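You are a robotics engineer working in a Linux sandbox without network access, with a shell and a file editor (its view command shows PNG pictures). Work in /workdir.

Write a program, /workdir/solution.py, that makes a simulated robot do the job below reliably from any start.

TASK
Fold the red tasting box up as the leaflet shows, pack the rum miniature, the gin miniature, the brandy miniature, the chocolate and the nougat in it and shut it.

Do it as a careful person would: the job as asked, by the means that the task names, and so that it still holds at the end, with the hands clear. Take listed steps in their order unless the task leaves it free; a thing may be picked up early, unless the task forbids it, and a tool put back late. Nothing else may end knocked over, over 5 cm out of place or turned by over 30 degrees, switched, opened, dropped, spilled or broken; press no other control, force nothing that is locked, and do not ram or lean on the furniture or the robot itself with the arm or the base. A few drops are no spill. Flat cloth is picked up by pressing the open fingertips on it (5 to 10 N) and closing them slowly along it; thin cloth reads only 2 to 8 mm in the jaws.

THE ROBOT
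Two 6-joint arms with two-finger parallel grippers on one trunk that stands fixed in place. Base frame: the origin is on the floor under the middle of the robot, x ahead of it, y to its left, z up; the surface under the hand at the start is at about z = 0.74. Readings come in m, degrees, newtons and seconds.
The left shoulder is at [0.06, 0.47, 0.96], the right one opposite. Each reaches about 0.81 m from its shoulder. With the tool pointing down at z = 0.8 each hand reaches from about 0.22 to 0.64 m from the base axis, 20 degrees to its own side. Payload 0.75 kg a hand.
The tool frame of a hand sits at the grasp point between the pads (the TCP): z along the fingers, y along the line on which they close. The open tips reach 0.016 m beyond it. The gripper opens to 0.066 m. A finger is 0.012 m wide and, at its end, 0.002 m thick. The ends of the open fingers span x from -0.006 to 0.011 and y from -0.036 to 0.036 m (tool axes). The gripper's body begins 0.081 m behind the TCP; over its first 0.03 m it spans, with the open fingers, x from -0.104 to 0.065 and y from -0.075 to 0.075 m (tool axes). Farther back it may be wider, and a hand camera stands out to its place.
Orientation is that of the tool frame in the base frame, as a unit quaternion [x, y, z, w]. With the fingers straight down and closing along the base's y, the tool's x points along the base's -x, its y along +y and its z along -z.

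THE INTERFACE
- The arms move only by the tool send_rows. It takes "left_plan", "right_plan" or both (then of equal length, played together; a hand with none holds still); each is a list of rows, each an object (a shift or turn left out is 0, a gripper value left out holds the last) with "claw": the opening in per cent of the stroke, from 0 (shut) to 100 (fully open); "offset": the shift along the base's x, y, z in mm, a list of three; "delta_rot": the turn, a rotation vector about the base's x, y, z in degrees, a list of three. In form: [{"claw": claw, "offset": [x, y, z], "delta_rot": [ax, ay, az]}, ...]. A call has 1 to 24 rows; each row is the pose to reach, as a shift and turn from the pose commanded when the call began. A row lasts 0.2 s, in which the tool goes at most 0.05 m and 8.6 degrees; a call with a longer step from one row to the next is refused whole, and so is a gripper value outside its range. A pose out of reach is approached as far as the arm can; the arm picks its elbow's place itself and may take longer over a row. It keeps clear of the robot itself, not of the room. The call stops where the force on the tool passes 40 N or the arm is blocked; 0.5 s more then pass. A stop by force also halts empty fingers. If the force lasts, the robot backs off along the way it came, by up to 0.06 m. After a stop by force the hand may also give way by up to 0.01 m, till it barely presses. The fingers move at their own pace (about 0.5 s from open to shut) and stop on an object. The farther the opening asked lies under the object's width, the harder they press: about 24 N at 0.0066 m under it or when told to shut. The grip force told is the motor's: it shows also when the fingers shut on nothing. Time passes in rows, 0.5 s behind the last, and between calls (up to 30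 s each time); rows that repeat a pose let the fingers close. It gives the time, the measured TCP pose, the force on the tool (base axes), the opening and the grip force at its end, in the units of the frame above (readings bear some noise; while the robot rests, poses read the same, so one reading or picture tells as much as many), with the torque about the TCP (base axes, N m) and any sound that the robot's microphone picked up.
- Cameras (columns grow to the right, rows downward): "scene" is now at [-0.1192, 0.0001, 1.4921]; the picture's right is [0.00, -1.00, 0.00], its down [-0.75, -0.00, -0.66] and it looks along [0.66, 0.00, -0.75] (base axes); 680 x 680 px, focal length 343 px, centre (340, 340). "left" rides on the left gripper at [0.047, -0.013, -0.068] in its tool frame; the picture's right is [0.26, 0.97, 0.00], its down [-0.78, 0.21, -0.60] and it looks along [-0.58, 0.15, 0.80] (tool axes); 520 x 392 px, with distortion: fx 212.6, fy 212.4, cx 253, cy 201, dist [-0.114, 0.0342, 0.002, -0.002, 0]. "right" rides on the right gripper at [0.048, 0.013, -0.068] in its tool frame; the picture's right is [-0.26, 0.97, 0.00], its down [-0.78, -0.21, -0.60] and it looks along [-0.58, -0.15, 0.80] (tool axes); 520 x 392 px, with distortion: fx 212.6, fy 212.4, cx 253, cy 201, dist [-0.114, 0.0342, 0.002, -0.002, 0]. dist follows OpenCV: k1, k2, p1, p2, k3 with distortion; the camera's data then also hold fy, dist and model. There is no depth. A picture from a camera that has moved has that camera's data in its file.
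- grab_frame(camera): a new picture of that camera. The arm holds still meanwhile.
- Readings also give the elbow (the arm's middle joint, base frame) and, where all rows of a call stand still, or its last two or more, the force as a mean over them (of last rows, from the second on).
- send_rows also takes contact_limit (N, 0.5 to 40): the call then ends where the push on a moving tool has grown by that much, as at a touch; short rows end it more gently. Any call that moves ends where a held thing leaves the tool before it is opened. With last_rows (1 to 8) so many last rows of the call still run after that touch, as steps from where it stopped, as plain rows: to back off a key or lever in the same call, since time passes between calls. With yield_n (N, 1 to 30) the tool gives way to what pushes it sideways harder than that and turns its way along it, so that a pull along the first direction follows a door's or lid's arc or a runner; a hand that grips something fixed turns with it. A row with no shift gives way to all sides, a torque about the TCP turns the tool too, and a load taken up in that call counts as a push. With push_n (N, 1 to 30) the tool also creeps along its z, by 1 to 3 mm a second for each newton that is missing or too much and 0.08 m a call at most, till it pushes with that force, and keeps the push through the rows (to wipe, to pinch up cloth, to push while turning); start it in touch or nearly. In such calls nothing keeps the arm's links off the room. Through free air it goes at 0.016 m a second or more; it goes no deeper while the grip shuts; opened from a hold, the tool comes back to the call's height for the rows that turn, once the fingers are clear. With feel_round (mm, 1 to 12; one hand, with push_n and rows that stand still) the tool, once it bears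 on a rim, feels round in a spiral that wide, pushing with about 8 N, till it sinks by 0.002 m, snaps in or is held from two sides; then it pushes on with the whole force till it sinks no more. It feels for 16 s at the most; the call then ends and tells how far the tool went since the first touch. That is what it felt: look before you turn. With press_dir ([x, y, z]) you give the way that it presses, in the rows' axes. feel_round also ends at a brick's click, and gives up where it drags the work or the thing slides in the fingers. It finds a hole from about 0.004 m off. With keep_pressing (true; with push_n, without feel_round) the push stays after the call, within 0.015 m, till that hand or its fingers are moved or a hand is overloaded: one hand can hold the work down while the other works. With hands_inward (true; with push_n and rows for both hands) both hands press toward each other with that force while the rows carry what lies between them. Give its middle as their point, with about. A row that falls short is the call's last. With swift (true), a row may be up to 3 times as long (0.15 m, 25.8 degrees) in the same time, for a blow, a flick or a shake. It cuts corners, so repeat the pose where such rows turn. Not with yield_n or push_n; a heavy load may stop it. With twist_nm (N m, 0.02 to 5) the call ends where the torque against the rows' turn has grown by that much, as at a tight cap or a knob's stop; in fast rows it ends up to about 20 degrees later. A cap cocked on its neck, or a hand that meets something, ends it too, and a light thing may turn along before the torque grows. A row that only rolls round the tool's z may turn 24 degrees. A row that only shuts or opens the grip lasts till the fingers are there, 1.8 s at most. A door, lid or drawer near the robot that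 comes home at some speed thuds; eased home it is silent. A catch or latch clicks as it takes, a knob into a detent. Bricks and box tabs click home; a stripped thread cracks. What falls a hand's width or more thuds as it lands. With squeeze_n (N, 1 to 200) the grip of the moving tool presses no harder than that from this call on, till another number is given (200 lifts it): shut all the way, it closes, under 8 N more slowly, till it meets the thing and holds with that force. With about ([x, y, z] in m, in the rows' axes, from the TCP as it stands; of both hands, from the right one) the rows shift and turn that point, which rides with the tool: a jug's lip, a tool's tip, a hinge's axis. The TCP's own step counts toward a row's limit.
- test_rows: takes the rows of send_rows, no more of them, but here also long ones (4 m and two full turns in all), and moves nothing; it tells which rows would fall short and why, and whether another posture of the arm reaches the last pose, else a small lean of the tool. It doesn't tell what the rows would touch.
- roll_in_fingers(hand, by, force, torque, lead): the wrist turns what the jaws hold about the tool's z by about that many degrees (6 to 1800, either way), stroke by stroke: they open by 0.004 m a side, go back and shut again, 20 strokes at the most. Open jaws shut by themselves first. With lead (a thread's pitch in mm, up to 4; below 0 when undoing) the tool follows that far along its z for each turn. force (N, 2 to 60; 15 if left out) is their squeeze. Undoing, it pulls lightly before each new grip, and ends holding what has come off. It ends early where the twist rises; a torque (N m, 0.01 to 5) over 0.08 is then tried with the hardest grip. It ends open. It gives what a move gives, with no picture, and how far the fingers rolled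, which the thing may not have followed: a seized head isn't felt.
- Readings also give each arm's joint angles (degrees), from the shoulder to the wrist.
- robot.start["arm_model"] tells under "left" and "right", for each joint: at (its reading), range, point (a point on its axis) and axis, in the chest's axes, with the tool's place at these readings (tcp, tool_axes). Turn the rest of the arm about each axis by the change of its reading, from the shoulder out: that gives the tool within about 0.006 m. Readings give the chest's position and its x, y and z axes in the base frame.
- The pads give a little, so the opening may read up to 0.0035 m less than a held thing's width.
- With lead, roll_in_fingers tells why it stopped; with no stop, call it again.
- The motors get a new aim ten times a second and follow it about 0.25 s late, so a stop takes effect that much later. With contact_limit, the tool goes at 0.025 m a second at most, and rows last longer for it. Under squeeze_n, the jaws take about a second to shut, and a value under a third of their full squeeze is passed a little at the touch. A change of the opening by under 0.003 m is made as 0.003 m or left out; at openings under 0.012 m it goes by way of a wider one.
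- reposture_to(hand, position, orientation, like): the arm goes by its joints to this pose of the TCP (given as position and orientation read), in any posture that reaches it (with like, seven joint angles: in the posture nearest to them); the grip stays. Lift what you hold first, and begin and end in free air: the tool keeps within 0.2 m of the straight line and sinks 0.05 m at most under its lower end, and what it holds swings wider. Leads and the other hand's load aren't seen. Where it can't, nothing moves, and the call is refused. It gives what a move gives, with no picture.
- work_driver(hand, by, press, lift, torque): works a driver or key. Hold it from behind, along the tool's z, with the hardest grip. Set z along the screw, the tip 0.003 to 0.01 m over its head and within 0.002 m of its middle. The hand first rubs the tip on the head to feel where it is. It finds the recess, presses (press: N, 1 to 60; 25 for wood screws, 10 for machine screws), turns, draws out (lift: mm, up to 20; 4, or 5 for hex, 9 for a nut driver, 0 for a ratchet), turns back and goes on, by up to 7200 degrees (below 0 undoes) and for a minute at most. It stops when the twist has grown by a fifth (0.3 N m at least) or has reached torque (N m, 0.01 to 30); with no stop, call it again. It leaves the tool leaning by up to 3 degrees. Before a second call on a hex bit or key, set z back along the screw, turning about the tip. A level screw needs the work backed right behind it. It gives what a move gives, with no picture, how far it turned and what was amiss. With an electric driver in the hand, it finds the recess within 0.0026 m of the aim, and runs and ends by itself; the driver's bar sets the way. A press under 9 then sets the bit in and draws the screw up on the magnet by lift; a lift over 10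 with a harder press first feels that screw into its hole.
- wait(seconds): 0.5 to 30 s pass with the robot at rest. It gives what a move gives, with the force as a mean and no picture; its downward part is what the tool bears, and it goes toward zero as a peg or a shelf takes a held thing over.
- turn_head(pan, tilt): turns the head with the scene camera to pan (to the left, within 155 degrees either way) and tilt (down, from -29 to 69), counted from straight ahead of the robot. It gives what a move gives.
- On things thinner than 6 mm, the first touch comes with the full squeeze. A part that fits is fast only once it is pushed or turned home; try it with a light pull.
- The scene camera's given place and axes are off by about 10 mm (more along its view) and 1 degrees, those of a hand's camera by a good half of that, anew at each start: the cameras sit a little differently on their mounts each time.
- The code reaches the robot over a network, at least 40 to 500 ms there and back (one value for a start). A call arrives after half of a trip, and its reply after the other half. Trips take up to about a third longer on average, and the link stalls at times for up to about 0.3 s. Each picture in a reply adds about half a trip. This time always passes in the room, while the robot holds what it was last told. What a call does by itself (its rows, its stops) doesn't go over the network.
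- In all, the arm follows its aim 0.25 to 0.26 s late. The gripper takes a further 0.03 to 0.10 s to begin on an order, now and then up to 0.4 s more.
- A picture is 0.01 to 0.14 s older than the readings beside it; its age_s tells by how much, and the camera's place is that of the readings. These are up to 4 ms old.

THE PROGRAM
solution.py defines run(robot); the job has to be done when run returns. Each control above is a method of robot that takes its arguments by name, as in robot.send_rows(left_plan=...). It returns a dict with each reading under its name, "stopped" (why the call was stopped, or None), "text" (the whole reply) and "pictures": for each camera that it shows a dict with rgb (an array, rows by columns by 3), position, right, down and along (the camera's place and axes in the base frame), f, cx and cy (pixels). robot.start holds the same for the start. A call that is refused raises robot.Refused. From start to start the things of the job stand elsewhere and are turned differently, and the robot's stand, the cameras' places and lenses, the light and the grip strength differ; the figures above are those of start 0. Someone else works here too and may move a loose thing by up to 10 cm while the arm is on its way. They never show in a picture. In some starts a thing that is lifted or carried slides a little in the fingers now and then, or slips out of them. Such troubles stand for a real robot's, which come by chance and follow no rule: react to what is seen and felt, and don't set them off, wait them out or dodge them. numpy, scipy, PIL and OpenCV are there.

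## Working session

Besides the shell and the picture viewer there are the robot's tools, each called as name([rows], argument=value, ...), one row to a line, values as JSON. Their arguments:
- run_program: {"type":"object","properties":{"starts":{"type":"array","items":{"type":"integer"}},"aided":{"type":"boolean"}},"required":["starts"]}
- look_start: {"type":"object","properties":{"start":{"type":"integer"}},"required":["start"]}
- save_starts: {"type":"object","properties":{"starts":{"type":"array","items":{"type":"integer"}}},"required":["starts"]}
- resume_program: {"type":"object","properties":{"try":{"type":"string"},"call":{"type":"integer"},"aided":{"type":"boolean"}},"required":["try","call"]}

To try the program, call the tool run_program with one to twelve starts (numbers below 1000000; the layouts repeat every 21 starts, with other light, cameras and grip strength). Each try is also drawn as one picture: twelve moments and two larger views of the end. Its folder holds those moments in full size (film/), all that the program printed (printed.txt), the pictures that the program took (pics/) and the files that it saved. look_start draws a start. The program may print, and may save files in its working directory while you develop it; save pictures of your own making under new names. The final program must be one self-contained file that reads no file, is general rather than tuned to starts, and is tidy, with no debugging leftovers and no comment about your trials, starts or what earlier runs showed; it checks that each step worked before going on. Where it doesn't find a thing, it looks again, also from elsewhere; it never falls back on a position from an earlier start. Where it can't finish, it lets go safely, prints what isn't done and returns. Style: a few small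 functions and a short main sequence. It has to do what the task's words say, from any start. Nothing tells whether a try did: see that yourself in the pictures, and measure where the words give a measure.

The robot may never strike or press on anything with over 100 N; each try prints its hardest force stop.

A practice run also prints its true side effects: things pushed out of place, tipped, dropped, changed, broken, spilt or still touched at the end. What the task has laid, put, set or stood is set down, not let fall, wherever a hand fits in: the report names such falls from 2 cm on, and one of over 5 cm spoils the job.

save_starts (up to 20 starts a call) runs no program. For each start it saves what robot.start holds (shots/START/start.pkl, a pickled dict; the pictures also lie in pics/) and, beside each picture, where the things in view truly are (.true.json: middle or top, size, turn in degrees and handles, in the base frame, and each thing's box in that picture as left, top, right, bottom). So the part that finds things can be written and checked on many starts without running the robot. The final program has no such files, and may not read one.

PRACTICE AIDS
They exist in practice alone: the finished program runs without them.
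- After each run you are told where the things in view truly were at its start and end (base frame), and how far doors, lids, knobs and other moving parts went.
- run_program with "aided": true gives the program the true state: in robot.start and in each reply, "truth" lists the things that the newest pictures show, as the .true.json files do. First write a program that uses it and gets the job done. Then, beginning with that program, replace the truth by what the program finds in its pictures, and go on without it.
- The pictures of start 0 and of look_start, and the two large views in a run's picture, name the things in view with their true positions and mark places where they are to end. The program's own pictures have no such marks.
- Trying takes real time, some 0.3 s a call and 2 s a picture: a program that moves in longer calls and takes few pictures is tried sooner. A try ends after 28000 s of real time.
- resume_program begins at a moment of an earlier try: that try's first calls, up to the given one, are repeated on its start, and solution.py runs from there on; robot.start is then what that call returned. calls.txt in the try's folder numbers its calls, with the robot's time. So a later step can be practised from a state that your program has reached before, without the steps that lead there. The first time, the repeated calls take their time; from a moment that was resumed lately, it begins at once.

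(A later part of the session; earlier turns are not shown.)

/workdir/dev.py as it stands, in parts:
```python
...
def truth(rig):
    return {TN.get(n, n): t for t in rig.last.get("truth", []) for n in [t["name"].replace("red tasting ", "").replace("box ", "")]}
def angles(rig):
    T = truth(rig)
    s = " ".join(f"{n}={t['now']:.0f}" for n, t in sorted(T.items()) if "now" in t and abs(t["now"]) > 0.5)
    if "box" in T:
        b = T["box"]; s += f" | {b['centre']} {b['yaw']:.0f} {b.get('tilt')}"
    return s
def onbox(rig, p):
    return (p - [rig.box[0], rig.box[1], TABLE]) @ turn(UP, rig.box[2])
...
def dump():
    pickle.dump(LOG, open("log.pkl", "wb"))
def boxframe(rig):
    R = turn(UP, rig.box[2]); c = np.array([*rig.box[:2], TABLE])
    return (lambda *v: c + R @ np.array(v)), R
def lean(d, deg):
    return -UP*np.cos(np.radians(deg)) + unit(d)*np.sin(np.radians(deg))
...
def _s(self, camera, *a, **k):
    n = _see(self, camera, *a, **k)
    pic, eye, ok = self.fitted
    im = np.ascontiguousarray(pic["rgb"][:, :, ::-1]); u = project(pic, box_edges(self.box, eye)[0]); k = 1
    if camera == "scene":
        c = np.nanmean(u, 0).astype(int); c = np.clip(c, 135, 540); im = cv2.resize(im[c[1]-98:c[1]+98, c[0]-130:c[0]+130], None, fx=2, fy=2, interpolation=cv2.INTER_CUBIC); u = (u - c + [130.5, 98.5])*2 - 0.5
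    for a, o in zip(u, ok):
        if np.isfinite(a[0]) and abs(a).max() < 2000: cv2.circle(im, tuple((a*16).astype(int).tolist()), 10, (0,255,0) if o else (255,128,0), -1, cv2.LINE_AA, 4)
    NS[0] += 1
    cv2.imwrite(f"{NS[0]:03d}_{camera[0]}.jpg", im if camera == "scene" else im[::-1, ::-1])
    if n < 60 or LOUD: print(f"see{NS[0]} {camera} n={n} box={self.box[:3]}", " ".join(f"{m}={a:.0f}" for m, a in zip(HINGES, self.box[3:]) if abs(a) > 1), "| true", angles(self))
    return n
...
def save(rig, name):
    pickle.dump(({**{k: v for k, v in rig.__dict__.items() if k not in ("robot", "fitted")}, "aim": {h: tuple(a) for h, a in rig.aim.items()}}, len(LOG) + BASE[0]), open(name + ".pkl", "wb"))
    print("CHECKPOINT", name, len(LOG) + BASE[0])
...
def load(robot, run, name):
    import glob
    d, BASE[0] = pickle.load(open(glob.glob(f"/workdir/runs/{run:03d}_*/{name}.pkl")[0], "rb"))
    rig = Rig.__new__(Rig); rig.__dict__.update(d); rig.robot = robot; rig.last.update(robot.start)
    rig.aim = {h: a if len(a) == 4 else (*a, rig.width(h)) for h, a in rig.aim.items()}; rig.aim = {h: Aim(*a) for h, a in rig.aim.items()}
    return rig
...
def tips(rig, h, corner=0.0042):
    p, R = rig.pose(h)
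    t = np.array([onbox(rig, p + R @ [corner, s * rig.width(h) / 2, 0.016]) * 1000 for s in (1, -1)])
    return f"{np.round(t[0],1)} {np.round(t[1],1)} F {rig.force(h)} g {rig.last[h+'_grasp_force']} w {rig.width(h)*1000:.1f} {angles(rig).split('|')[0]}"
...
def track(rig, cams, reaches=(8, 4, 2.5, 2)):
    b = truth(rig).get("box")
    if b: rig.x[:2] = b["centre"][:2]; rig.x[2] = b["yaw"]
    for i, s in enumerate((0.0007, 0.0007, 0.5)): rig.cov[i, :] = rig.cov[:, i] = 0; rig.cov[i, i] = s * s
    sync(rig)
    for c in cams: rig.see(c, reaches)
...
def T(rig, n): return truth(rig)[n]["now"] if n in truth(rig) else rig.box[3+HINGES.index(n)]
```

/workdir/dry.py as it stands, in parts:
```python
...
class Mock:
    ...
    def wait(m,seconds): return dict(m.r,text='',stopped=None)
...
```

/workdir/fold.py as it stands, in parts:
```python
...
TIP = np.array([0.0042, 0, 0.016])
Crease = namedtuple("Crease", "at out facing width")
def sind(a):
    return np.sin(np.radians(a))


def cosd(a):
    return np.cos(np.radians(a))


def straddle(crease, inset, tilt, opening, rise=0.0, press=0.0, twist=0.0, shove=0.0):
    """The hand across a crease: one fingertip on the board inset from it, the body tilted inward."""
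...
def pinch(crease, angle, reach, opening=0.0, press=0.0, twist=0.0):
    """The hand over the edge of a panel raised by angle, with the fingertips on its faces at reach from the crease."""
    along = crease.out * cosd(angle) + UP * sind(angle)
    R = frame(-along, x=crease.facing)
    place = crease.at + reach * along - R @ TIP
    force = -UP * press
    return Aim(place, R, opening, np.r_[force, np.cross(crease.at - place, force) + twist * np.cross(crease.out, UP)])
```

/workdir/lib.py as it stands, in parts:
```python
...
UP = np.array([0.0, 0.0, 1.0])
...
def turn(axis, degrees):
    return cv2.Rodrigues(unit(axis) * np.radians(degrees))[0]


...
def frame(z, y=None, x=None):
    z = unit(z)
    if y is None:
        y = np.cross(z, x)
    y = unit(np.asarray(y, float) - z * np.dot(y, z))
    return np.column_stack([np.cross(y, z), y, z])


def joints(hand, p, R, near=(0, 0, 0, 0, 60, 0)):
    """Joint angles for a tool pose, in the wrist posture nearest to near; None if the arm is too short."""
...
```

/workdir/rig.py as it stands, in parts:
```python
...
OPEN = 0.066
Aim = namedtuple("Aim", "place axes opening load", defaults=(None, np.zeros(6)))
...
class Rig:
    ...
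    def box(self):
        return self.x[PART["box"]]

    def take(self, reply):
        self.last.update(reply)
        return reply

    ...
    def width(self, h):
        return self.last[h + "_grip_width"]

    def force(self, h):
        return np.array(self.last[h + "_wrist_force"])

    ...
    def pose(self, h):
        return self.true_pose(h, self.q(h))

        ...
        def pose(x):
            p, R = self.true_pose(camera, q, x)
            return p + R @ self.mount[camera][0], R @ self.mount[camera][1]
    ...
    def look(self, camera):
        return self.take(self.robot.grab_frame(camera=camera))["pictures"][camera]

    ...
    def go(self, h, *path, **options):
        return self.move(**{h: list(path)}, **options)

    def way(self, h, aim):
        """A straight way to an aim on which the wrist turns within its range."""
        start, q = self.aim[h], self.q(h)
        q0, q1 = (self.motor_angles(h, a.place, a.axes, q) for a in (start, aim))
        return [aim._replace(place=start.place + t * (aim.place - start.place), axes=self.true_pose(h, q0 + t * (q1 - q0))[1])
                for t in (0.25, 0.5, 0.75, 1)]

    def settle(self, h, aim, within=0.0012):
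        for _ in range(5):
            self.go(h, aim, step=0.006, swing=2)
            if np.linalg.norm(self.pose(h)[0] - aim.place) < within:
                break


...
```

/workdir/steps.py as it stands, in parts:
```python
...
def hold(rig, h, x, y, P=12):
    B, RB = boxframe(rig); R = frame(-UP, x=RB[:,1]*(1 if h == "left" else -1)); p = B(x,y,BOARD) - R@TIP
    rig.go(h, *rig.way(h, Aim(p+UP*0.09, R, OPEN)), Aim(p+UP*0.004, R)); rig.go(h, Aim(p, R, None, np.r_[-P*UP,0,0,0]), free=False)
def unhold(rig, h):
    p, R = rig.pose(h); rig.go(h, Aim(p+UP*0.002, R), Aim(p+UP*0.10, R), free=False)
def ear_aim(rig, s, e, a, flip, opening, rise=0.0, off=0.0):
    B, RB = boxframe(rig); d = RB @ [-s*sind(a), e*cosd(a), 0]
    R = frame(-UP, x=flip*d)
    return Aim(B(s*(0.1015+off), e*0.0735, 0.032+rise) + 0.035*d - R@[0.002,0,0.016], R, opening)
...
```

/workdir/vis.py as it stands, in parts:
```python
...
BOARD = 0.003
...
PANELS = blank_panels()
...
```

View /workdir/v/a.png

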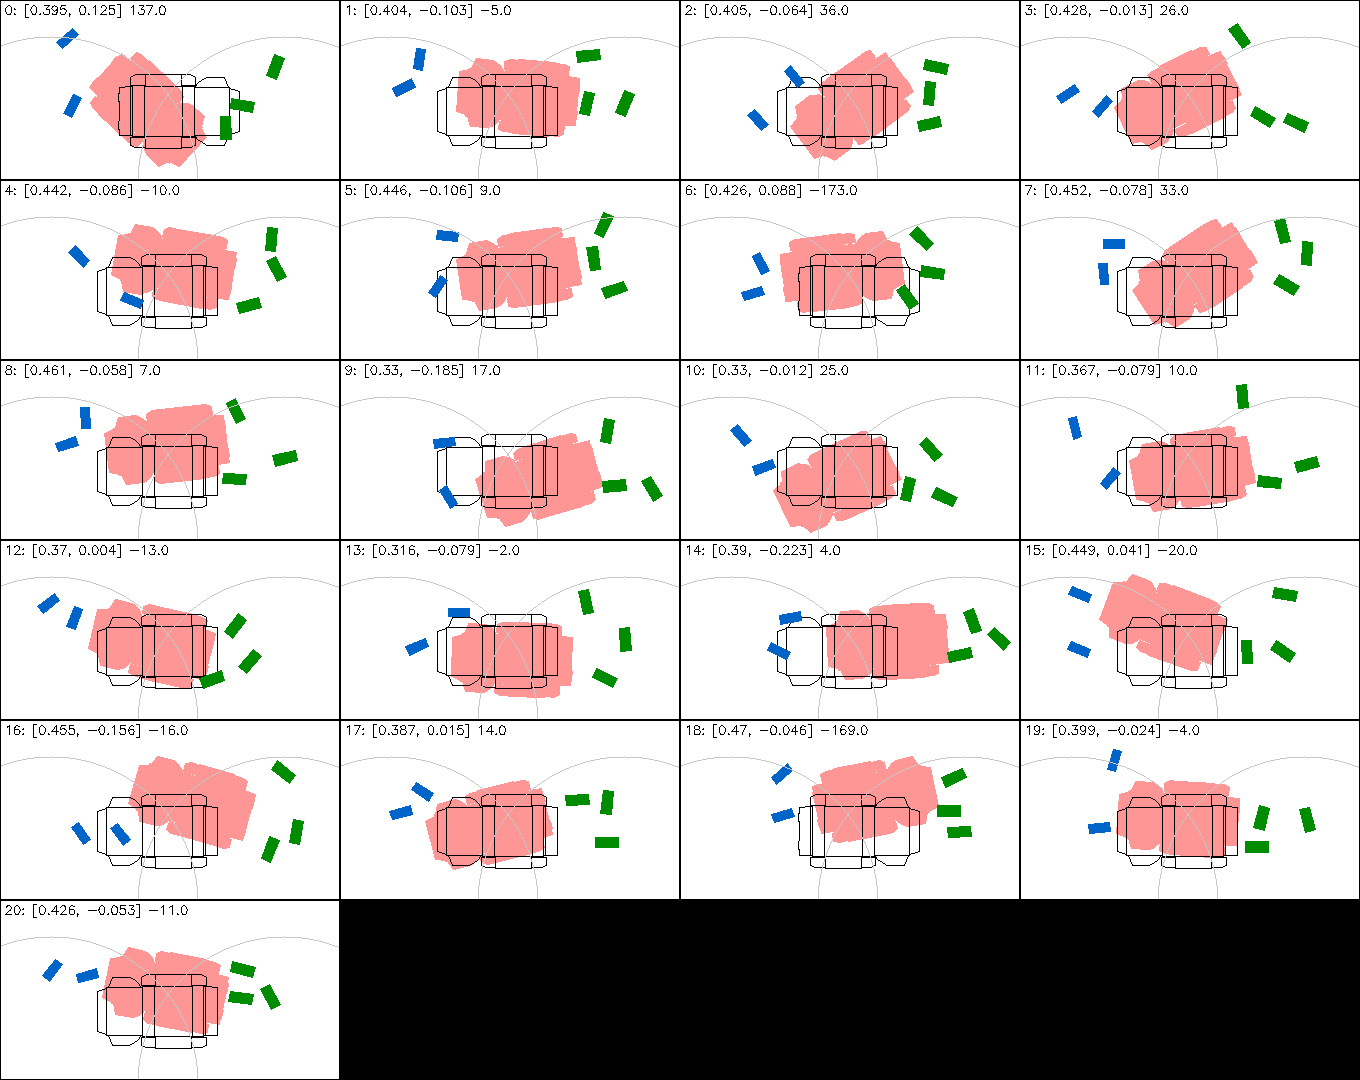

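```bash
cd /workdir
cat > e23.py <<'EOF'
def tip_aim(point, R, opening=0.0, side=0, force=np.zeros(3)):
    place = point - R @ (TIP + [0, side*opening/2, 0])
    return Aim(place, R, opening, np.r_[force, np.cross(point - place, force)])
def lift2(rig, h, get, a0, tilts):
    c = get(); w = 0.009 + c.width*cosd(a0)
    rig.go(h, *rig.way(h, straddle(c, 0.005, 0, w, 0.07)), straddle(c, 0.005, 0, w, 0.025)); track(rig, [h]); c = get()
    low = -3 if a0 < 6 else 0
    rig.settle(h, straddle(c, 0.005, low/2, w, 0.004))
    a = straddle(c, 0.005, low, w, press=20, shove=2); a = a._replace(load=a.load*[1,1,1,0.6,0.6,0.6])
    rig.go(h, a, a, *[a._replace(opening=0)]*3, free=False, squeeze_n=13)
    for tilt in tilts:
        ok = rig.go(h, straddle(c, 0.0, tilt, rig.width(h), press=21, twist=0.25, shove=5)._replace(opening=0), free=False, swing=2.5); print(tilt, f"w{rig.width(h)*1000:.0f}", A(rig), end="; ")
        if not ok or rig.last[h+"_grasp_force"] < 4 or rig.width(h) < 0.008: break
    else: rig.take(rig.robot.wait(seconds=3))
    p, R = rig.pose(h)
    rig.go(h, Aim(p+UP*0.003, R, 0), *[Aim(p+UP*0.004, R, OPEN)]*3, Aim(p+UP*0.05, R), free=False, squeeze_n=200)
    print("after", angles(rig))
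def A(rig, names=("front", "rim", "inner")):
    t = truth(rig); return "/".join(f"{t[n]['now']:.0f}" if n in t else "-" for n in names)
def run(robot):
    rig = load(robot, 34, "c"); track(rig, [])
    def get():
        B, RB = boxframe(rig); return Crease(B(0, -0.124, BOARD/2), -RB[:,1], -RB[:,0], 0.053)
    rig.go("left", Aim(np.array([0.33, 0.2, 0.92]), rig.aim["left"].axes))
    for k in range(3):
        a0 = T(rig, "rim") + T(rig, "inner")
        if a0 > 14: break
        lift2(rig, "right", get, a0, (14, 28, 38))
    track(rig, ["right"]); save(rig, "a")
    B, RB = boxframe(rig); X, Y = RB[:,0], RB[:,1]
    R = frame(lean(-Y, 30), y=X); R = R if R[:,0]@Y < 0 else frame(lean(-Y, 30), y=-X)
    p = B(0, 0.015, BOARD)
    rig.go("left", *rig.way("left", tip_aim(p+UP*0.09, R, 0.04)), tip_aim(p+UP*0.004, R, 0.04)); rig.go("left", tip_aim(p, R, 0.04, 0, -18*UP), free=False)
    print("hold", tips(rig, "left")); track(rig, ["left"]); B, RB = boxframe(rig); X, Y = RB[:,0], RB[:,1]
    P = lambda u, z: B(0, -0.0765+u/1000, BOARD/2+z/1000)
    def W(u, z, l, w=0, f=(0, 0)):
        R = frame(lean(Y, l), x=-X); return tip_aim(P(u, z), R, w/1000, np.sign(R[:,1]@Y), f[0]*Y+f[1]*UP)
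    h = "right"
    rig.go(h, W(-115, 50, 42), W(-115, 8, 42)); rig.settle(h, W(-110, 3, 42))
    for part in ([W(-92, 3, 42), W(-84, 22, 42, 0, (2, 2))], [W(-73, 42, 42, 0, (3, 2)), W(-42, 70, 42, 0, (4, 2))], [W(-5, 80, 40, 0, (5, 0))], [W(15, 78, 38, 0, (8, -3))], [W(32, 66, 34, 0, (6, -7))], [W(40, 52, 30, 0, (1, -10))]):
        rig.go(h, *part, step=0.01, free=False); print(tips(rig, h))
    rig.look("scene"); rig.look("left"); save(rig, "b")
    unhold(rig, "left"); rig.go("left", Aim(rig.aim["left"].place + [0, 0.1, 0.02], rig.aim["left"].axes))
    for part in ([W(40, 52, 15, 25, (0, -10)), W(40, 52, 0, 55, (0, -10))], [W(40, 32, 0, 52, (0, -10))], [W(34, 20, 0, 40, (0, -8))], [W(24, 13, 0, 28, (0, -6))], [W(9, 10, 0, 11, (0, -4))]):
        rig.go(h, *part, step=0.005, free=False); print(tips(rig, h))
    a = rig.aim[h]; rig.go(h, *[a._replace(opening=0)]*3, free=False); print(tips(rig, h)); rig.look("scene"); rig.look("left")
    rig.go(h, *[Aim(a.place, a.axes, 0.04)]*3, Aim(a.place+UP*0.08, a.axes), free=False); print(angles(rig))
    track(rig, ["scene", "left", "right"]); save(rig, "c"); dump()
EOF
./mk steps.py e23.py
```

```text
(no output)
```

resume_program(try="034_start8", call=165, aided=true)

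```text
start 8: the program ran to its end; ended at 415 s after 46 calls; force stops 1, the hardest at 40 N; side effects: none; picture: runs/035_start8/film.png
truly, at the start (base frame, m): red tasting box middle [0.461, -0.058, 0.741], turned 7.0 degrees; rum miniature middle [0.403, -0.472, 0.75], turned -166.0 degrees; red tasting box inside top [0.46, -0.056, 0.743], turned 7.0 degrees; gin miniature middle [0.594, -0.274, 0.75], turned -63.0 degrees; brandy miniature middle [0.32, -0.268, 0.75], turned 177.0 degrees; chocolate middle [0.566, 0.335, 0.749], turned 4.0 degrees; nougat middle [0.46, 0.41, 0.749], turned 108.0 degrees; red tasting box left front ear middle [0.348, -0.175, 0.741], turned to -0.0 degrees (shut 90.0, open 0.0); red tasting box left back ear middle [0.324, 0.026, 0.741], turned to 0.0 degrees (shut 90.0, open 0.0); red tasting box left lid wing middle [0.322, 0.126, 0.741], turned to 0.0 degrees (shut 90.0, open 0.0); red tasting box inner wall middle [0.479, -0.212, 0.741], turned to -0.0 degrees (shut 90.0, open 0.0); red tasting box wall top middle [0.476, -0.185, 0.741], turned to -0.0 degrees (shut 90.0, open 0.0); red tasting box back wall middle [0.449, 0.042, 0.741], turned to -0.0 degrees (shut 90.0, open 0.0); red tasting box lid middle [0.437, 0.137, 0.741], turned to 0.0 degrees (shut 90.0, open 0.0); red tasting box front wall middle [0.473, -0.158, 0.741], turned to -0.0 degrees (shut 90.0, open 0.0); red tasting box left side middle [0.336, -0.073, 0.741], turned to 0.0 degrees (shut 90.0, open 0.0)
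truly, at the end (base frame, m): red tasting box middle [0.351, -0.061, 0.742], turned 1.0 degrees; rum miniature middle [0.403, -0.472, 0.75], turned -166.0 degrees; red tasting box inside top [0.351, -0.06, 0.743], turned 1.0 degrees; gin miniature middle [0.594, -0.274, 0.75], turned -63.0 degrees; brandy miniature middle [0.287, -0.292, 0.75], turned -122.0 degrees; chocolate middle [0.566, 0.335, 0.749], turned 4.0 degrees; nougat middle [0.46, 0.41, 0.749], turned 108.0 degrees; red tasting box inner wall middle [0.353, -0.158, 0.807], turned to 43.9 degrees (shut 90.0, open 0.0); red tasting box wall top middle [0.353, -0.168, 0.783], turned to 22.0 degrees (shut 90.0, open 0.0); red tasting box front wall middle [0.353, -0.153, 0.761], turned to 52.2 degrees (shut 90.0, open 0.0); red tasting box right front ear middle [0.428, -0.136, 0.769], turned to 85.1 degrees (shut 90.0, open 0.0); red tasting box right side middle [0.456, -0.059, 0.765], turned to 81.8 degrees (shut 90.0, open 0.0); red tasting box left front ear middle [0.276, -0.137, 0.77], turned to 87.8 degrees (shut 90.0, open 0.0); red tasting box lid middle [0.347, 0.135, 0.741], turned to 0.0 degrees (shut 90.0, open 0.0); red tasting box right back ear middle [0.428, 0.014, 0.769], turned to 88.6 degrees (shut 90.0, open 0.0); red tasting box left side middle [0.246, -0.063, 0.765], turned to 81.1 degrees (shut 90.0, open 0.0)
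truly, parts that move: red tasting box left front ear turns from 90 (shut) to 0 (open) degrees: -0 at the start, -1.3 to 150.3 on the way, 87.8 at the end; red tasting box left back ear turns from 90 (shut) to 0 (open) degrees: 0 at the start, -1.2 to 149.7 on the way, 86.7 at the end; red tasting box left lid wing turns from 90 (shut) to 0 (open) degrees: 0 at the start, 0 to 0 on the way, 0 at the end; red tasting box inner wall turns from 90 (shut) to 0 (open) degrees: -0 at the start, -0 to 88.6 on the way, 43.9 at the end; red tasting box wall top turns from 90 (shut) to 0 (open) degrees: -0 at the start, -0.2 to 44.3 on the way, 22 at the end; red tasting box back wall turns from 90 (shut) to 0 (open) degrees: -0 at the start, -0.7 to 0.2 on the way, -0 at the end; red tasting box lid turns from 90 (shut) to 0 (open) degrees: 0 at the start, -0.3 to 0.5 on the way, 0 at the end; red tasting box front wall turns from 90 (shut) to 0 (open) degrees: -0 at the start, -0.3 to 93.2 on the way, 52.2 at the end
nner=16 rim=1 side+=82 side-=81 
see3 left n=0 box=[ 0.347 -0.011  1.   ] inner=16 side+=82 fore+=84 hind+=89 side-=81 fore-=89 hind-=87 | true fore-=89 hind+=89 hind-=87 inner=16 rim=1 side+=82 side-=81 | [0.347, -0.011, 0.741] 1 0
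[  -0.4 -163.5   26.1] [  -0.4 -163.5   26.1] F [-4.1 -6.9 -1.3] g 22.3 w 0.0 fore+=84 front=3 hind+=89 hind-=87 inner=31 rim=9 side+=82 side-=81 
[   2.2 -117.1   75.4] [   2.2 -117.1   75.4] F [-1.3 -4.2  0.4] g 21.7 w 0.0 fore+=84 front=46 hind+=89 hind-=87 inner=32 rim=11 side+=82 side-=81 
[  1.8 -78.9  82.3] [  1.8 -78.9  82.3] F [-3.3 -5.2  1.3] g 22.3 w 0.0 fore+=87 fore-=89 front=76 hind+=89 hind-=87 inner=28 rim=9 side+=81 
[  1.8 -59.2  79.9] [  1.8 -59.2  79.9] F [-1.9 -4.4  3.1] g 21.7 w 0.0 fore+=91 fore-=91 front=91 hind+=89 hind-=87 inner=28 rim=9 side+=81 
[  1.8 -44.   65.5] [  1.8 -44.   65.5] F [-3.3 -5.8  6.9] g 22.0 w 0.0 fore+=109 fore-=109 front=93 hind+=89 hind-=87 inner=41 rim=28 side+=81 
[  2.1 -40.8  55.5] [  2.1 -40.8  55.5] F [ -7.3 -12.5  20.3] g 22.4 w 0.0 fore+=109 fore-=110 front=93 hind+=89 hind-=87 inner=46 rim=41 side+=81 
CHECKPOINT b 197
[  1.1 -33.5  50.9] [  1.4 -88.3  51.2] F [-2.6 -0.4  9.3] g 0.0 w 54.8 fore+=108 fore-=109 front=92 hind-=87 inner=54 rim=43 side+=84 side-=84 
[  1.3 -35.2  49.3] [  1.7 -88.7  49.5] F [-5.1 -4.7 32.7] g 3.2 w 53.5 fore+=108 fore-=109 front=92 hind-=87 inner=57 rim=42 side+=85 side-=85 
STOP stopped in row 3 (right hand): the force on the tool passed its limit at 40 N (the readings are from after the stop); the commanded pose is now the measured one []
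[  4.1 -42.   48.7] [  4.3 -82.3  48.8] F [-0.7 -1.2  4. ] g 0.3 w 40.3 fore+=108 fore-=108 front=91 hind-=87 inner=60 rim=42 side+=85 side-=86 
[  5.3 -50.5  15.3] [  5.2 -77.9  15.3] F [1.2 2.  4.4] g 0.1 w 27.4 fore+=89 fore-=89 front=88 hind-=87 inner=89 rim=42 side+=84 side-=84 
[  6.1 -64.8  11.7] [  6.1 -76.   11.7] F [ 3.7  6.3 -2.2] g 0.2 w 11.2 fore+=85 fore-=88 front=52 hind-=87 inner=44 rim=22 side+=82 side-=81 
[  5.8 -70.5  12. ] [  5.8 -70.5  12. ] F [ 3.1  4.9 -2.8] g 20.8 w 0.0 fore+=85 fore-=88 front=52 hind-=87 inner=44 rim=22 side+=82 side-=81 
fore+=85 fore-=88 front=52 hind+=89 inner=44 rim=22 side+=82 side-=81 | [0.351, -0.061, 0.742] 1 0
see6 right n=21 box=[ 0.3508 -0.061   0.9549] front=52 rim=22 inner=44 side+=82 fore+=85 hind+=89 side-=81 fore-=88 hind-=87 | true fore+=85 fore-=88 front=52 hind+=89 inner=44 rim=22 side+=82 side-=81 | [0.351, -0.061, 0.742] 1 0
CHECKPOINT c 211
```

```bash
cd /workdir && head -8 runs/035_start8/printed.txt | cut -c1-250; python3 sheet.py 35 2 1.2 :; ls runs/035_start8/pics
```

```text
see1 right n=58 box=[ 0.3459 -0.0199 -0.0834] side+=82 fore+=85 hind+=89 side-=81 fore-=89 hind-=87 | true fore-=89 side+=82 side-=81 | [0.346, -0.02, 0.742] 0 0
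14 w55 -0/10/10; 28 w48 -0/13/21; 38 w47 -0/10/35; after fore-=89 inner=16 rim=1 side+=82 side-=81 | [0.345, -0.007, 0.742] 1 0
see2 right n=36 box=[ 0.345  -0.007   0.9038] inner=16 side+=82 fore+=85 hind+=89 side-=81 fore-=89 hind-=87 | true fore+=84 fore-=89 inner=16 rim=1 side+=82 side-=81 | [0.345, -0.007, 0.742] 1 0
CHECKPOINT a 180
hold [-15.4  14.6   7. ] [24.9 15.2  7.5] F [-4.4  7.2 29.9] g 0.4 w 40.3 fore+=84 fore-=89 hind+=89 hind-=87 inner=16 rim=1 side+=82 side-=81 
see3 left n=0 box=[ 0.347 -0.011  1.   ] inner=16 side+=82 fore+=84 hind+=89 side-=81 fore-=89 hind-=87 | true fore-=89 hind+=89 hind-=87 inner=16 rim=1 side+=82 side-=81 | [0.347, -0.011, 0.741] 1 0
[  -0.4 -163.5   26.1] [  -0.4 -163.5   26.1] F [-4.1 -6.9 -1.3] g 22.3 w 0.0 fore+=84 front=3 hind+=89 hind-=87 inner=31 rim=9 side+=82 side-=81 
[   2.2 -117.1   75.4] [   2.2 -117.1   75.4] F [-1.3 -4.2  0.4] g 21.7 w 0.0 fore+=84 front=46 hind+=89 hind-=87 inner=32 rim=11 side+=82 side-=81 
200_right.json
200_right.png
204_right.json
204_right.png
217_right.json
217_right.png
220_left.json
220_left.png
234_scene.json
234_scene.png
235_left.json
235_left.png
244_scene.json
244_scene.png
245_left.json
245_left.png
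247_scene.json
247_scene.png
248_left.json
248_left.png
249_right.json
249_right.png
```

View /workdir/v/a.png

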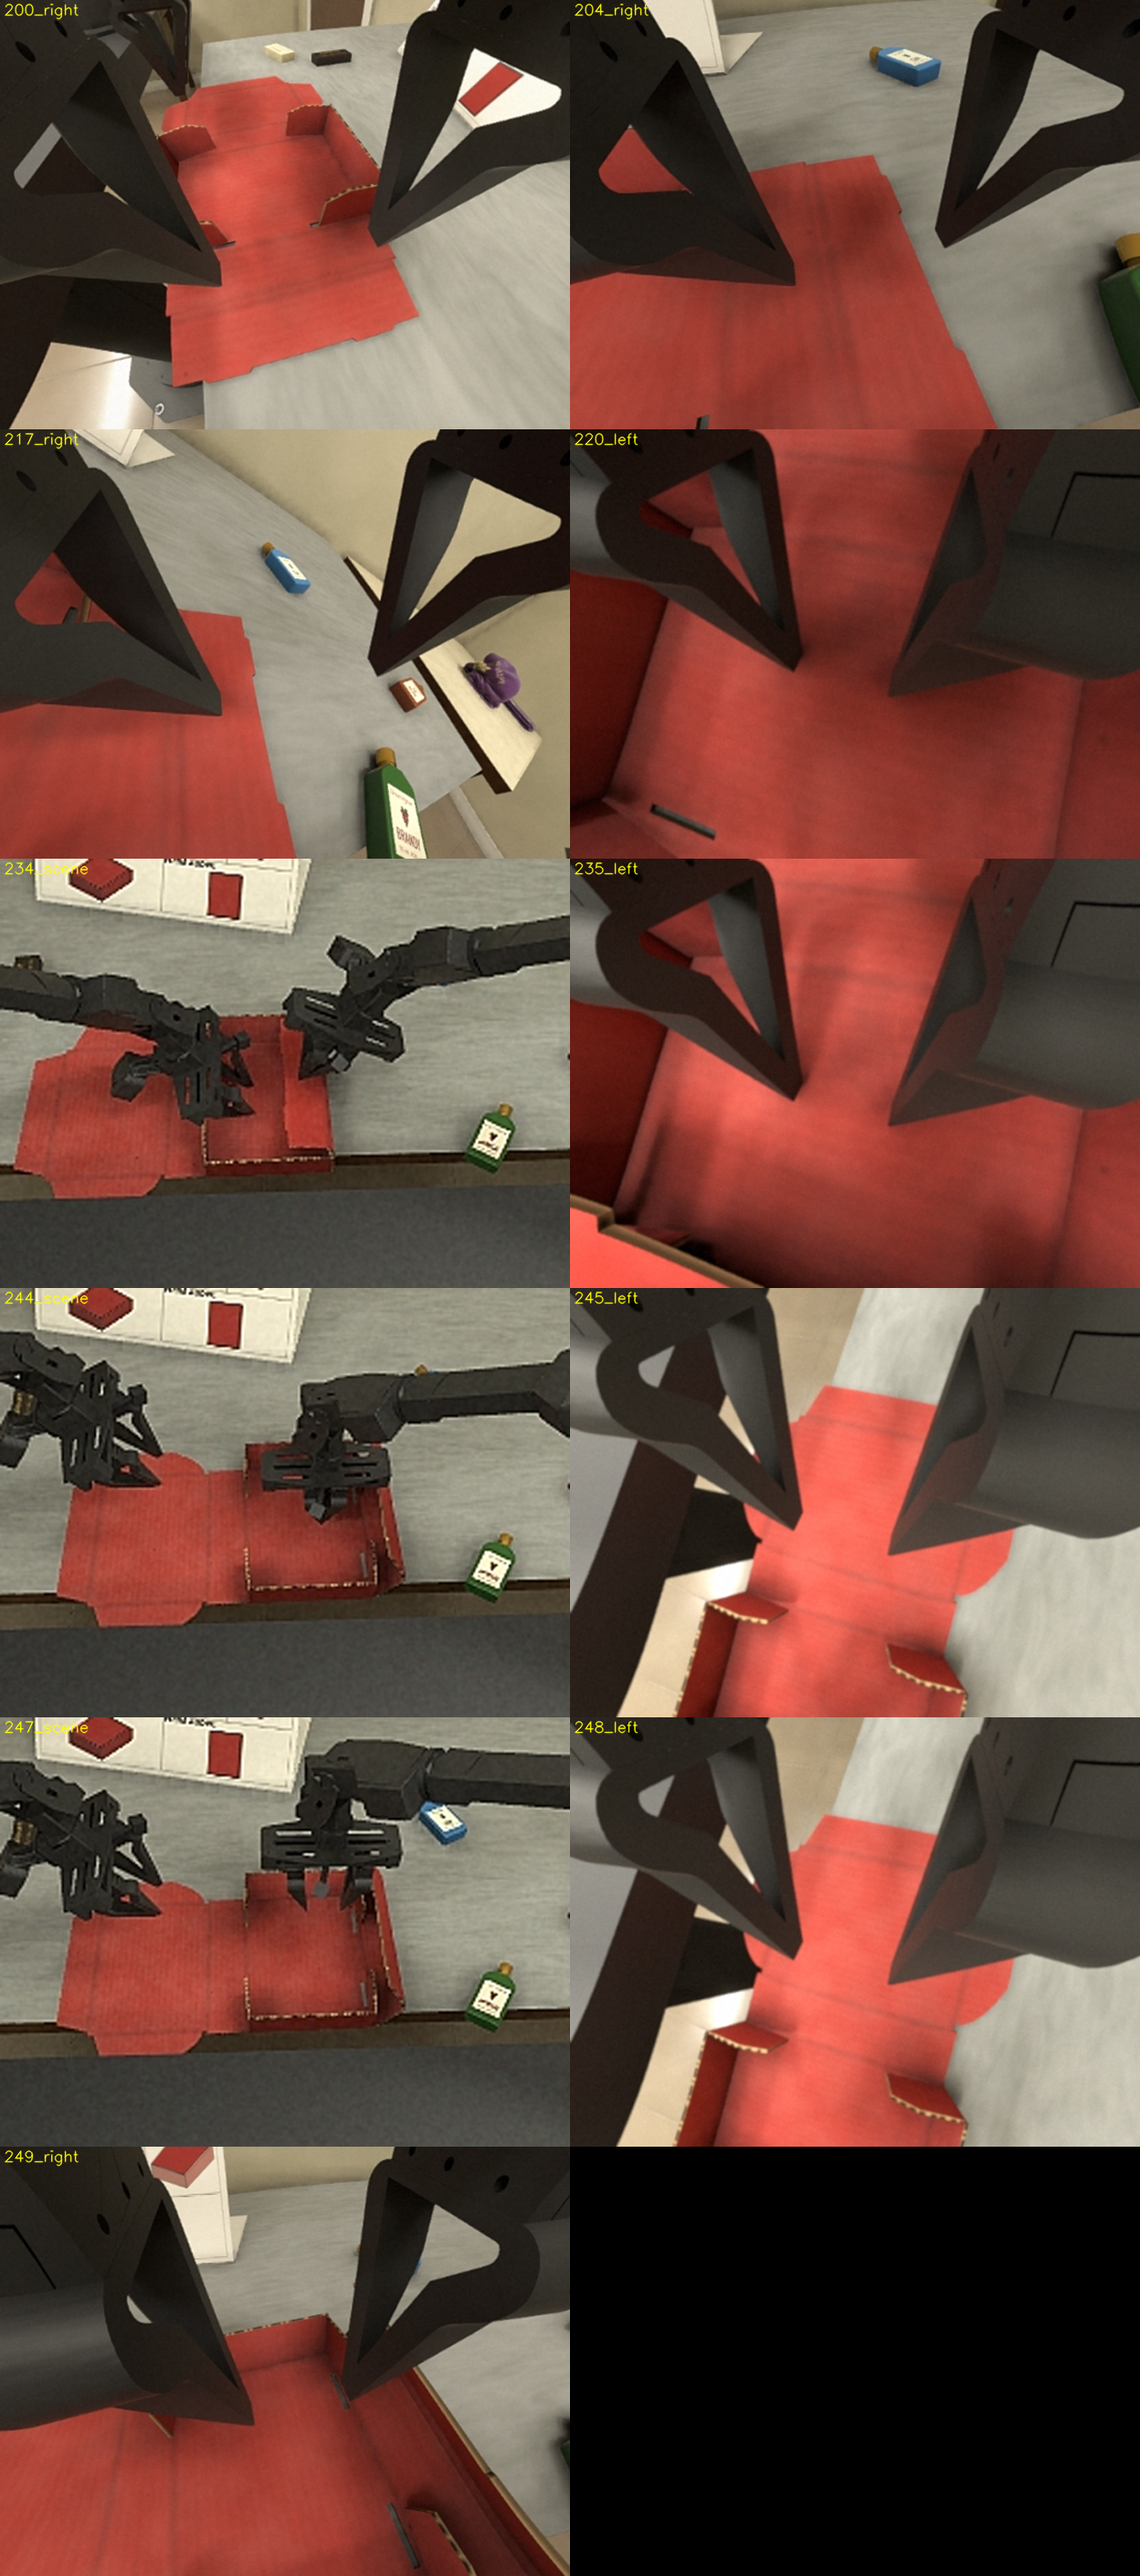

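```bash
cd /workdir
cat > steps2.py <<'EOF'
def A(rig, names=("front", "rim", "inner")):
    t = truth(rig); return "/".join(f"{t[n]['now']:.0f}" if n in t else "-" for n in names)
def tip_aim(point, R, opening=0.0, side=0, force=np.zeros(3)):
    place = point - R @ (TIP + [0, side*opening/2, 0])
    return Aim(place, R, opening, np.r_[force, np.cross(point - place, force)])
def crease_of(rig, name, along=0.0):
    B, RB = boxframe(rig); _, at, away, outline = PANELS[name]
    out = RB @ [*away, 0]; run = RB[:, 1 if away[0] else 0]
    width = 0.053 if name == "rim" else max((np.array(outline) - at) @ away)/1000
    return Crease(B(at[0]/1000, at[1]/1000, BOARD/2) + along*run, out, -run, width)
def lift(rig, h, name, along, tilts=(14, 28, 42)):
    names = ("rim", "inner") if name == "rim" else (name,); a0 = sum(T(rig, n) for n in names)
    c = crease_of(rig, name, along); w = 0.009 + c.width*cosd(a0)
    rig.go(h, *rig.way(h, straddle(c, 0.005, 0, w, 0.07)), straddle(c, 0.005, 0, w, 0.025)); track(rig, [h]); c = crease_of(rig, name, along)
    low = -3 if a0 < 6 else 0
    rig.settle(h, straddle(c, 0.005, low/2, w, 0.004))
    a = straddle(c, 0.005, low, w, press=20, shove=2); a = a._replace(load=a.load*[1,1,1,0.6,0.6,0.6])
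    rig.go(h, a, a, *[a._replace(opening=0)]*3, free=False, squeeze_n=13); print(name, end=": ")
    for tilt in tilts:
        ok = rig.go(h, straddle(c, 0.0, tilt, rig.width(h), press=21, twist=0.25, shove=5)._replace(opening=0), free=False, swing=2.5); print(f"w{rig.width(h)*1000:.0f}", A(rig, names), end="; ")
        if not ok or rig.last[h+"_grasp_force"] < 4 or rig.width(h) < 0.008: break
    else: rig.take(rig.robot.wait(seconds=3))
    p, R = rig.pose(h)
    rig.go(h, Aim(p+UP*0.003, R, 0), *[Aim(p+UP*0.004, R, OPEN)]*3, Aim(p+UP*0.05, R), free=False, squeeze_n=200)
    print("->", A(rig, names), angles(rig).split("|")[-1])
REACH = 0.02
def grip(rig, h, name, along):
    a0 = T(rig, name); c = crease_of(rig, name, along); w = min(OPEN, 0.016 + c.width*abs(cosd(a0)))
    inset = 0.006 + max(0, -c.width*cosd(a0)) - 0.012*max(0, cosd(a0))
    rig.go(h, *rig.way(h, straddle(c, inset, 0, w, 0.06))); track(rig, [h]); c = crease_of(rig, name, along)
    rig.settle(h, straddle(c, inset, 0, w, REACH*sind(a0)-0.0015))
    rig.go(h, *[rig.aim[h]._replace(opening=0)]*3, free=False, squeeze_n=200); print("grip", f"w{rig.width(h)*1000:.1f}", end="; ")
    rig.go(h, pinch(c, 90, REACH, press=4, twist=0.1), free=False, swing=4)
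def overbend(c, angle, tilt, opening, press):
    R = frame(c.out*sind(tilt) - UP*cosd(tilt), x=c.facing)
    tip = c.at + REACH*(c.out*cosd(angle) + UP*sind(angle)) + BOARD/2*(c.out*sind(angle) - UP*cosd(angle))
    return tip_aim(tip, R, opening, np.sign(R[:,1]@c.out), -UP*press)
def bend(rig, h, name, along, peak, hold):
    c = crease_of(rig, name, along)
    rig.go(h, *[pinch(c, a, REACH, press=7, twist=0.2) for a in (105, 120, 135)], free=False, swing=4); print(A(rig, [name]), f"w{rig.width(h)*1000:.1f}", end="; ")
    L = c.width - REACH
    def stage(a, press, tilt=None):
        w = 0.003
        for _ in range(8):
            t = np.degrees(np.arcsin(np.clip((REACH*sind(a) - BOARD/2*(cosd(a)+1))/(w+0.0024), 0, 0.7))) if tilt is None else tilt
            w = L*sind(a-90-t) + 0.007
        return overbend(c, a, t, w, press)
    path = [stage(137, 14, 42), stage(140, 18, 35), stage(145, 20, 26)] + [stage(a, 22) for a in np.linspace(148, peak, 3)]
    for part in (path[:2], path[2:4], path[4:]):
        rig.go(h, *part, free=False, swing=3); print(A(rig, [name]), f"w{rig.width(h)*1000:.0f}", rig.force(h)[2], end="; ")
    rig.take(rig.robot.wait(seconds=hold)); print("held", A(rig, [name]), end="; ")
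    rig.go(h, overbend(c, 135, 15, 0.035, 12), overbend(c, 110, 5, 0.03, 3), overbend(c, 75, 0, 0.03, 0), free=False, swing=3, step=0.005); print("->", A(rig, [name]), angles(rig).split("|")[-1])
def regrip(rig, h, name, along):
    track(rig, []); c = crease_of(rig, name, along)
    rig.go(h, pinch(c, 90, REACH, 0.03), *[pinch(c, 90, REACH)]*3, free=False)
def carry(rig, h, x, y, yaw):
    a = rig.aim[h]; Tn = turn(UP, yaw-rig.box[2])
    p = np.array([x,y,0]) + Tn @ (a.place - [*rig.box[:2], 0])
    rig.go(h, Aim(a.place+UP*0.002, a.axes), Aim(p+UP*0.002, Tn @ a.axes), Aim(p, Tn @ a.axes), step=0.015, swing=3, free=False)
    rig.x[:3] = x, y, yaw; print("carried", angles(rig).split("|")[-1])
def release(rig, h):
    a = rig.aim[h]
    rig.go(h, *[Aim(a.place, a.axes, 0.04)]*3, Aim(a.place+UP*0.06, a.axes), free=False, squeeze_n=200)
def fold_ear(rig, h, s, e, top, wait):
    name = ("fore" if e < 0 else "hind") + ("+" if s > 0 else "-")
    def room(flip):
        q = np.array([joints(h, *ear_aim(rig, s, e, a, flip, 0)[:2])[5] for a in range(0, 160, 10)])
        return -abs(q).max()
    flip = max((1, -1), key=room)
    rig.go(h, *rig.way(h, ear_aim(rig, s, e, 0, flip, 0.03, 0.05))); track(rig, [h])
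    rig.settle(h, ear_aim(rig, s, e, 0, flip, 0.03, 0.02), 0.002)
    rig.go(h, ear_aim(rig, s, e, 0, flip, 0.03), *[ear_aim(rig, s, e, 0, flip, 0)]*3, free=False, squeeze_n=20); print(name, f"w{rig.width(h)*1000:.1f}", end="; ")
    rig.go(h, *[ear_aim(rig, s, e, a, flip, 0) for a in (10, 30, 50, 70, 90, 110, 130, top)], free=False, swing=7)
    rig.take(rig.robot.wait(seconds=wait))
    rig.go(h, *[ear_aim(rig, s, e, a, flip, 0) for a in (130, 110, 92)], *[ear_aim(rig, s, e, 90, flip, 0.03)]*3, ear_aim(rig, s, e, 90, flip, 0.03, 0.06), free=False, swing=7, squeeze_n=200)
    print("->", A(rig, [name, "side"+name[-1]]))
def front(rig, h, g):
    B, RB = boxframe(rig); X, Y = RB[:,0], RB[:,1]
    R = frame(lean(-Y, 30), y=X); R = R if R[:,0]@Y < 0 else frame(lean(-Y, 30), y=-X)
    p = B(0, 0.015, BOARD)
    rig.go(g, *rig.way(g, tip_aim(p+UP*0.09, R, 0.04)), tip_aim(p+UP*0.004, R, 0.04)); rig.go(g, tip_aim(p, R, 0.04, 0, -14*UP), free=False)
    track(rig, []); B, RB = boxframe(rig); X, Y = RB[:,0], RB[:,1]
    P = lambda u, z: B(0, -0.0765+u/1000, BOARD/2+z/1000)
    def W(u, z, l, w=0, f=(0, 0)):
        R = frame(lean(Y, l), x=-X); return tip_aim(P(u, z), R, w/1000, np.sign(R[:,1]@Y), f[0]*Y+f[1]*UP)
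    def tell(): print(np.round(onbox(rig, rig.pose(h)[0] + rig.pose(h)[1]@TIP)*1000 + [0,76.5,-1.5])[1:], rig.force(h), f"w{rig.width(h)*1000:.0f}", A(rig), A(rig, ["fore+", "fore-", "side+", "side-"]), angles(rig).split("|")[-1])
    rig.go(h, W(-115, 50, 42), W(-115, 8, 42)); rig.settle(h, W(-110, 3, 42))
    for part in ([W(-92, 3, 42), W(-84, 22, 42, 0, (2, 2)), W(-73, 42, 42, 0, (3, 2)), W(-42, 70, 42, 0, (4, 2)), W(-5, 80, 40, 0, (5, 0)), W(15, 78, 38, 0, (8, -3))], [W(32, 66, 34, 0, (6, -7))], [W(40, 52, 30, 0, (1, -10))]):
        rig.go(h, *part, step=0.01, free=False); tell()
    unhold(rig, g); rig.go(g, Aim(rig.aim[g].place + 0.1*Y + 0.02*UP, rig.aim[g].axes)); save(rig, "f")
    for part in ([W(40, 52, 15, 25, (0, -10)), W(40, 52, 0, 55, (0, -10))], [W(40, 32, 0, 52, (0, -10))], [W(34, 20, 0, 40, (0, -8))], [W(24, 13, 0, 28, (0, -6))], [W(9, 10, 0, 11, (0, -4))]):
        ok = rig.go(h, *part, step=0.005, free=False); tell()
        if not ok: return
    a = rig.aim[h]; rig.go(h, *[a._replace(opening=0)]*3, free=False); tell()
EOF
cat > e24.py <<'EOF'
def run(robot):
    rig = load(robot, 34, "a"); track(rig, []); h = "right"
    grip(rig, h, "side+", -0.03); carry(rig, h, 0.36, -0.05, 0); bend(rig, h, "side+", -0.03, 152, 8); regrip(rig, h, "side+", -0.03); carry(rig, h, 0.39, -0.07, 0); release(rig, h)
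    grip(rig, h, "side-", -0.02); bend(rig, h, "side-", -0.02, 152, 8); regrip(rig, h, "side-", -0.02); carry(rig, h, 0.345, -0.02, 0); release(rig, h); save(rig, "a")
    hold(rig, "left", 0, 0.2); track(rig, ["left"])
    fold_ear(rig, "right", 1, -1, 150, 2)
    fold_ear(rig, "right", -1, -1, 150, 2)
    unhold(rig, "left")
    hold(rig, "right", 0, -0.15)
    fold_ear(rig, "left", 1, 1, 150, 3)
    fold_ear(rig, "left", -1, 1, 150, 3)
    unhold(rig, "right"); rig.go("left", Aim(np.array([0.33, 0.2, 0.92]), rig.aim["left"].axes)); track(rig, ["scene"]); save(rig, "b")
    for k in range(3):
        if T(rig, "rim") + T(rig, "inner") > 14: break
        lift(rig, "right", "rim", 0, (14, 28, 38))
    front(rig, "right", "left"); rig.look("scene"); rig.look("left")
    release(rig, "right"); print(angles(rig)); track(rig, ["scene", "left", "right"]); save(rig, "c"); dump()
EOF
sed -i 's/if n < 60 or LOUD:/if LOUD:/' dev.py; ./mk steps.py steps2.py e24.py
```

```text
(no output)
```

resume_program(try="034_start8", call=107, aided=true)

```text
start 8: the program ran to its end; ended at 490 s after 131 calls; force stops 0; side effects: none; picture: runs/036_start8/film.png
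truly, at the start (base frame, m): red tasting box middle [0.461, -0.058, 0.741], turned 7.0 degrees; rum miniature middle [0.403, -0.472, 0.75], turned -166.0 degrees; red tasting box inside top [0.46, -0.056, 0.743], turned 7.0 degrees; gin miniature middle [0.594, -0.274, 0.75], turned -63.0 degrees; brandy miniature middle [0.32, -0.268, 0.75], turned 177.0 degrees; chocolate middle [0.566, 0.335, 0.749], turned 4.0 degrees; nougat middle [0.46, 0.41, 0.749], turned 108.0 degrees; red tasting box left front ear middle [0.348, -0.175, 0.741], turned to -0.0 degrees (shut 90.0, open 0.0); red tasting box left back ear middle [0.324, 0.026, 0.741], turned to 0.0 degrees (shut 90.0, open 0.0); red tasting box left lid wing middle [0.322, 0.126, 0.741], turned to 0.0 degrees (shut 90.0, open 0.0); red tasting box inner wall middle [0.479, -0.212, 0.741], turned to -0.0 degrees (shut 90.0, open 0.0); red tasting box wall top middle [0.476, -0.185, 0.741], turned to -0.0 degrees (shut 90.0, open 0.0); red tasting box back wall middle [0.449, 0.042, 0.741], turned to -0.0 degrees (shut 90.0, open 0.0); red tasting box lid middle [0.437, 0.137, 0.741], turned to 0.0 degrees (shut 90.0, open 0.0); red tasting box front wall middle [0.473, -0.158, 0.741], turned to -0.0 degrees (shut 90.0, open 0.0); red tasting box left side middle [0.336, -0.073, 0.741], turned to 0.0 degrees (shut 90.0, open 0.0)
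truly, at the end (base frame, m): red tasting box middle [0.358, -0.05, 0.741], turned -1.0 degrees; rum miniature middle [0.403, -0.472, 0.75], turned -166.0 degrees; red tasting box inside top [0.358, -0.048, 0.743], turned -1.0 degrees; gin miniature middle [0.594, -0.274, 0.75], turned -63.0 degrees; brandy miniature middle [0.287, -0.292, 0.75], turned -122.0 degrees; chocolate middle [0.566, 0.335, 0.749], turned 4.0 degrees; nougat middle [0.46, 0.41, 0.749], turned 108.0 degrees; red tasting box inner wall middle [0.357, -0.147, 0.806], turned to 49.9 degrees (shut 90.0, open 0.0); red tasting box front wall middle [0.357, -0.141, 0.76], turned to 51.7 degrees (shut 90.0, open 0.0); red tasting box wall top middle [0.357, -0.157, 0.783], turned to 17.1 degrees (shut 90.0, open 0.0); red tasting box right front ear middle [0.433, -0.127, 0.769], turned to 84.5 degrees (shut 90.0, open 0.0); red tasting box right side middle [0.463, -0.051, 0.765], turned to 81.8 degrees (shut 90.0, open 0.0); red tasting box left front ear middle [0.281, -0.125, 0.77], turned to 84.3 degrees (shut 90.0, open 0.0); red tasting box right back ear middle [0.438, 0.024, 0.769], turned to 85.5 degrees (shut 90.0, open 0.0); red tasting box left side middle [0.253, -0.048, 0.765], turned to 81.1 degrees (shut 90.0, open 0.0); red tasting box lid middle [0.361, 0.147, 0.741], turned to -0.0 degrees (shut 90.0, open 0.0)
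truly, parts that move: red tasting box left front ear turns from 90 (shut) to 0 (open) degrees: -0 at the start, -1.3 to 150.3 on the way, 84.3 at the end; red tasting box left back ear turns from 90 (shut) to 0 (open) degrees: 0 at the start, -1.2 to 149.5 on the way, 84.5 at the end; red tasting box left lid wing turns from 90 (shut) to 0 (open) degrees: 0 at the start, 0 to 0 on the way, 0 at the end; red tasting box inner wall turns from 90 (shut) to 0 (open) degrees: -0 at the start, -1.2 to 98.4 on the way, 49.9 at the end; red tasting box wall top turns from 90 (shut) to 0 (open) degrees: -0 at the start, -0.1 to 37.7 on the way, 17.1 at the end; red tasting box back wall turns from 90 (shut) to 0 (open) degrees: -0 at the start, -0.6 to 0.4 on the way, 0 at the end; red tasting box lid turns from 90 (shut) to 0 (open) degrees: 0 at the start, -0.3 to 1.3 on the way, -0 at the end; red tasting box front wall turns from 90 (shut) to 0 (open) degrees: -0 at the start, -2 to 92.6 on the way, 51.7 at the end
grip w2.0; carried  [0.361, -0.049, 0.742] -1 0
134 w2.0; 135 w16 6.7; 128 w22 20.3; 116 w25 17.3; held 114; -> 81  [0.34, -0.054, 0.742] 0 0
carried  [0.393, -0.069, 0.743] 0 1
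grip w2.0; 134 w2.0; 123 w14 9.3; 107 w20 17.4; 96 w24 15.5; held 96; -> 81  [0.414, -0.067, 0.742] 1 0
carried  [0.35, -0.022, 0.742] 0 0
CHECKPOINT a 144
fore+ w2.0; -> 84/82
fore- w2.0; -> 84/81
hind+ w2.3; -> 86/82
hind- w2.0; -> 85/81
CHECKPOINT b 189
rim: w56 11/10; w36 2/-1; -> 3/-0  [0.354, -0.006, 0.742] -1 0
rim: w54 14/9; w49 22/14; w48 21/27; -> 5/10  [0.355, 0.018, 0.742] 0 0
[18. 80.] [-2.7 -4.9  2.5] w0 89/16/23 89/90/81/-  [0.357, 0.013, 0.741] 0 0
[34. 65.] [-1.  -5.3  4.9] w0 93/35/33 105/104/80/-  [0.357, 0.013, 0.741] 0 0
[37. 54.] [ -8.  -12.1  20.6] w0 93/33/56 105/103/80/-  [0.357, 0.013, 0.741] 0 0
CHECKPOINT f 226
[12. 47.] [-3.4 -2.2  5.4] w55 85/38/70 89/92/82/83  [0.359, -0.034, 0.741] -1 0
[14. 33.] [ 0.7  2.9 12.5] w52 91/35/90 93/93/84/84  [0.359, -0.034, 0.741] -1 0
[10. 12.] [-0.1  1.1  4.8] w40 88/35/98 89/89/84/84  [0.358, -0.04, 0.741] -1 0
[5. 6.] [0.2 1.2 1.4] w28 58/17/60 86/86/83/83  [0.358, -0.05, 0.741] -1 0
[-1.  6.] [ 3.4  5.9 -2.6] w11 52/17/50 84/84/82/81  [0.358, -0.05, 0.741] -1 0
[-2.  7.] [ 4.5  5.6 -2.8] w0 52/17/50 84/84/82/81  [0.358, -0.05, 0.741] -1 0
fore+=84 fore-=84 front=52 hind+=86 inner=50 rim=17 side+=82 side-=81 | [0.358, -0.05, 0.741] -1 0
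CHECKPOINT c 238
```

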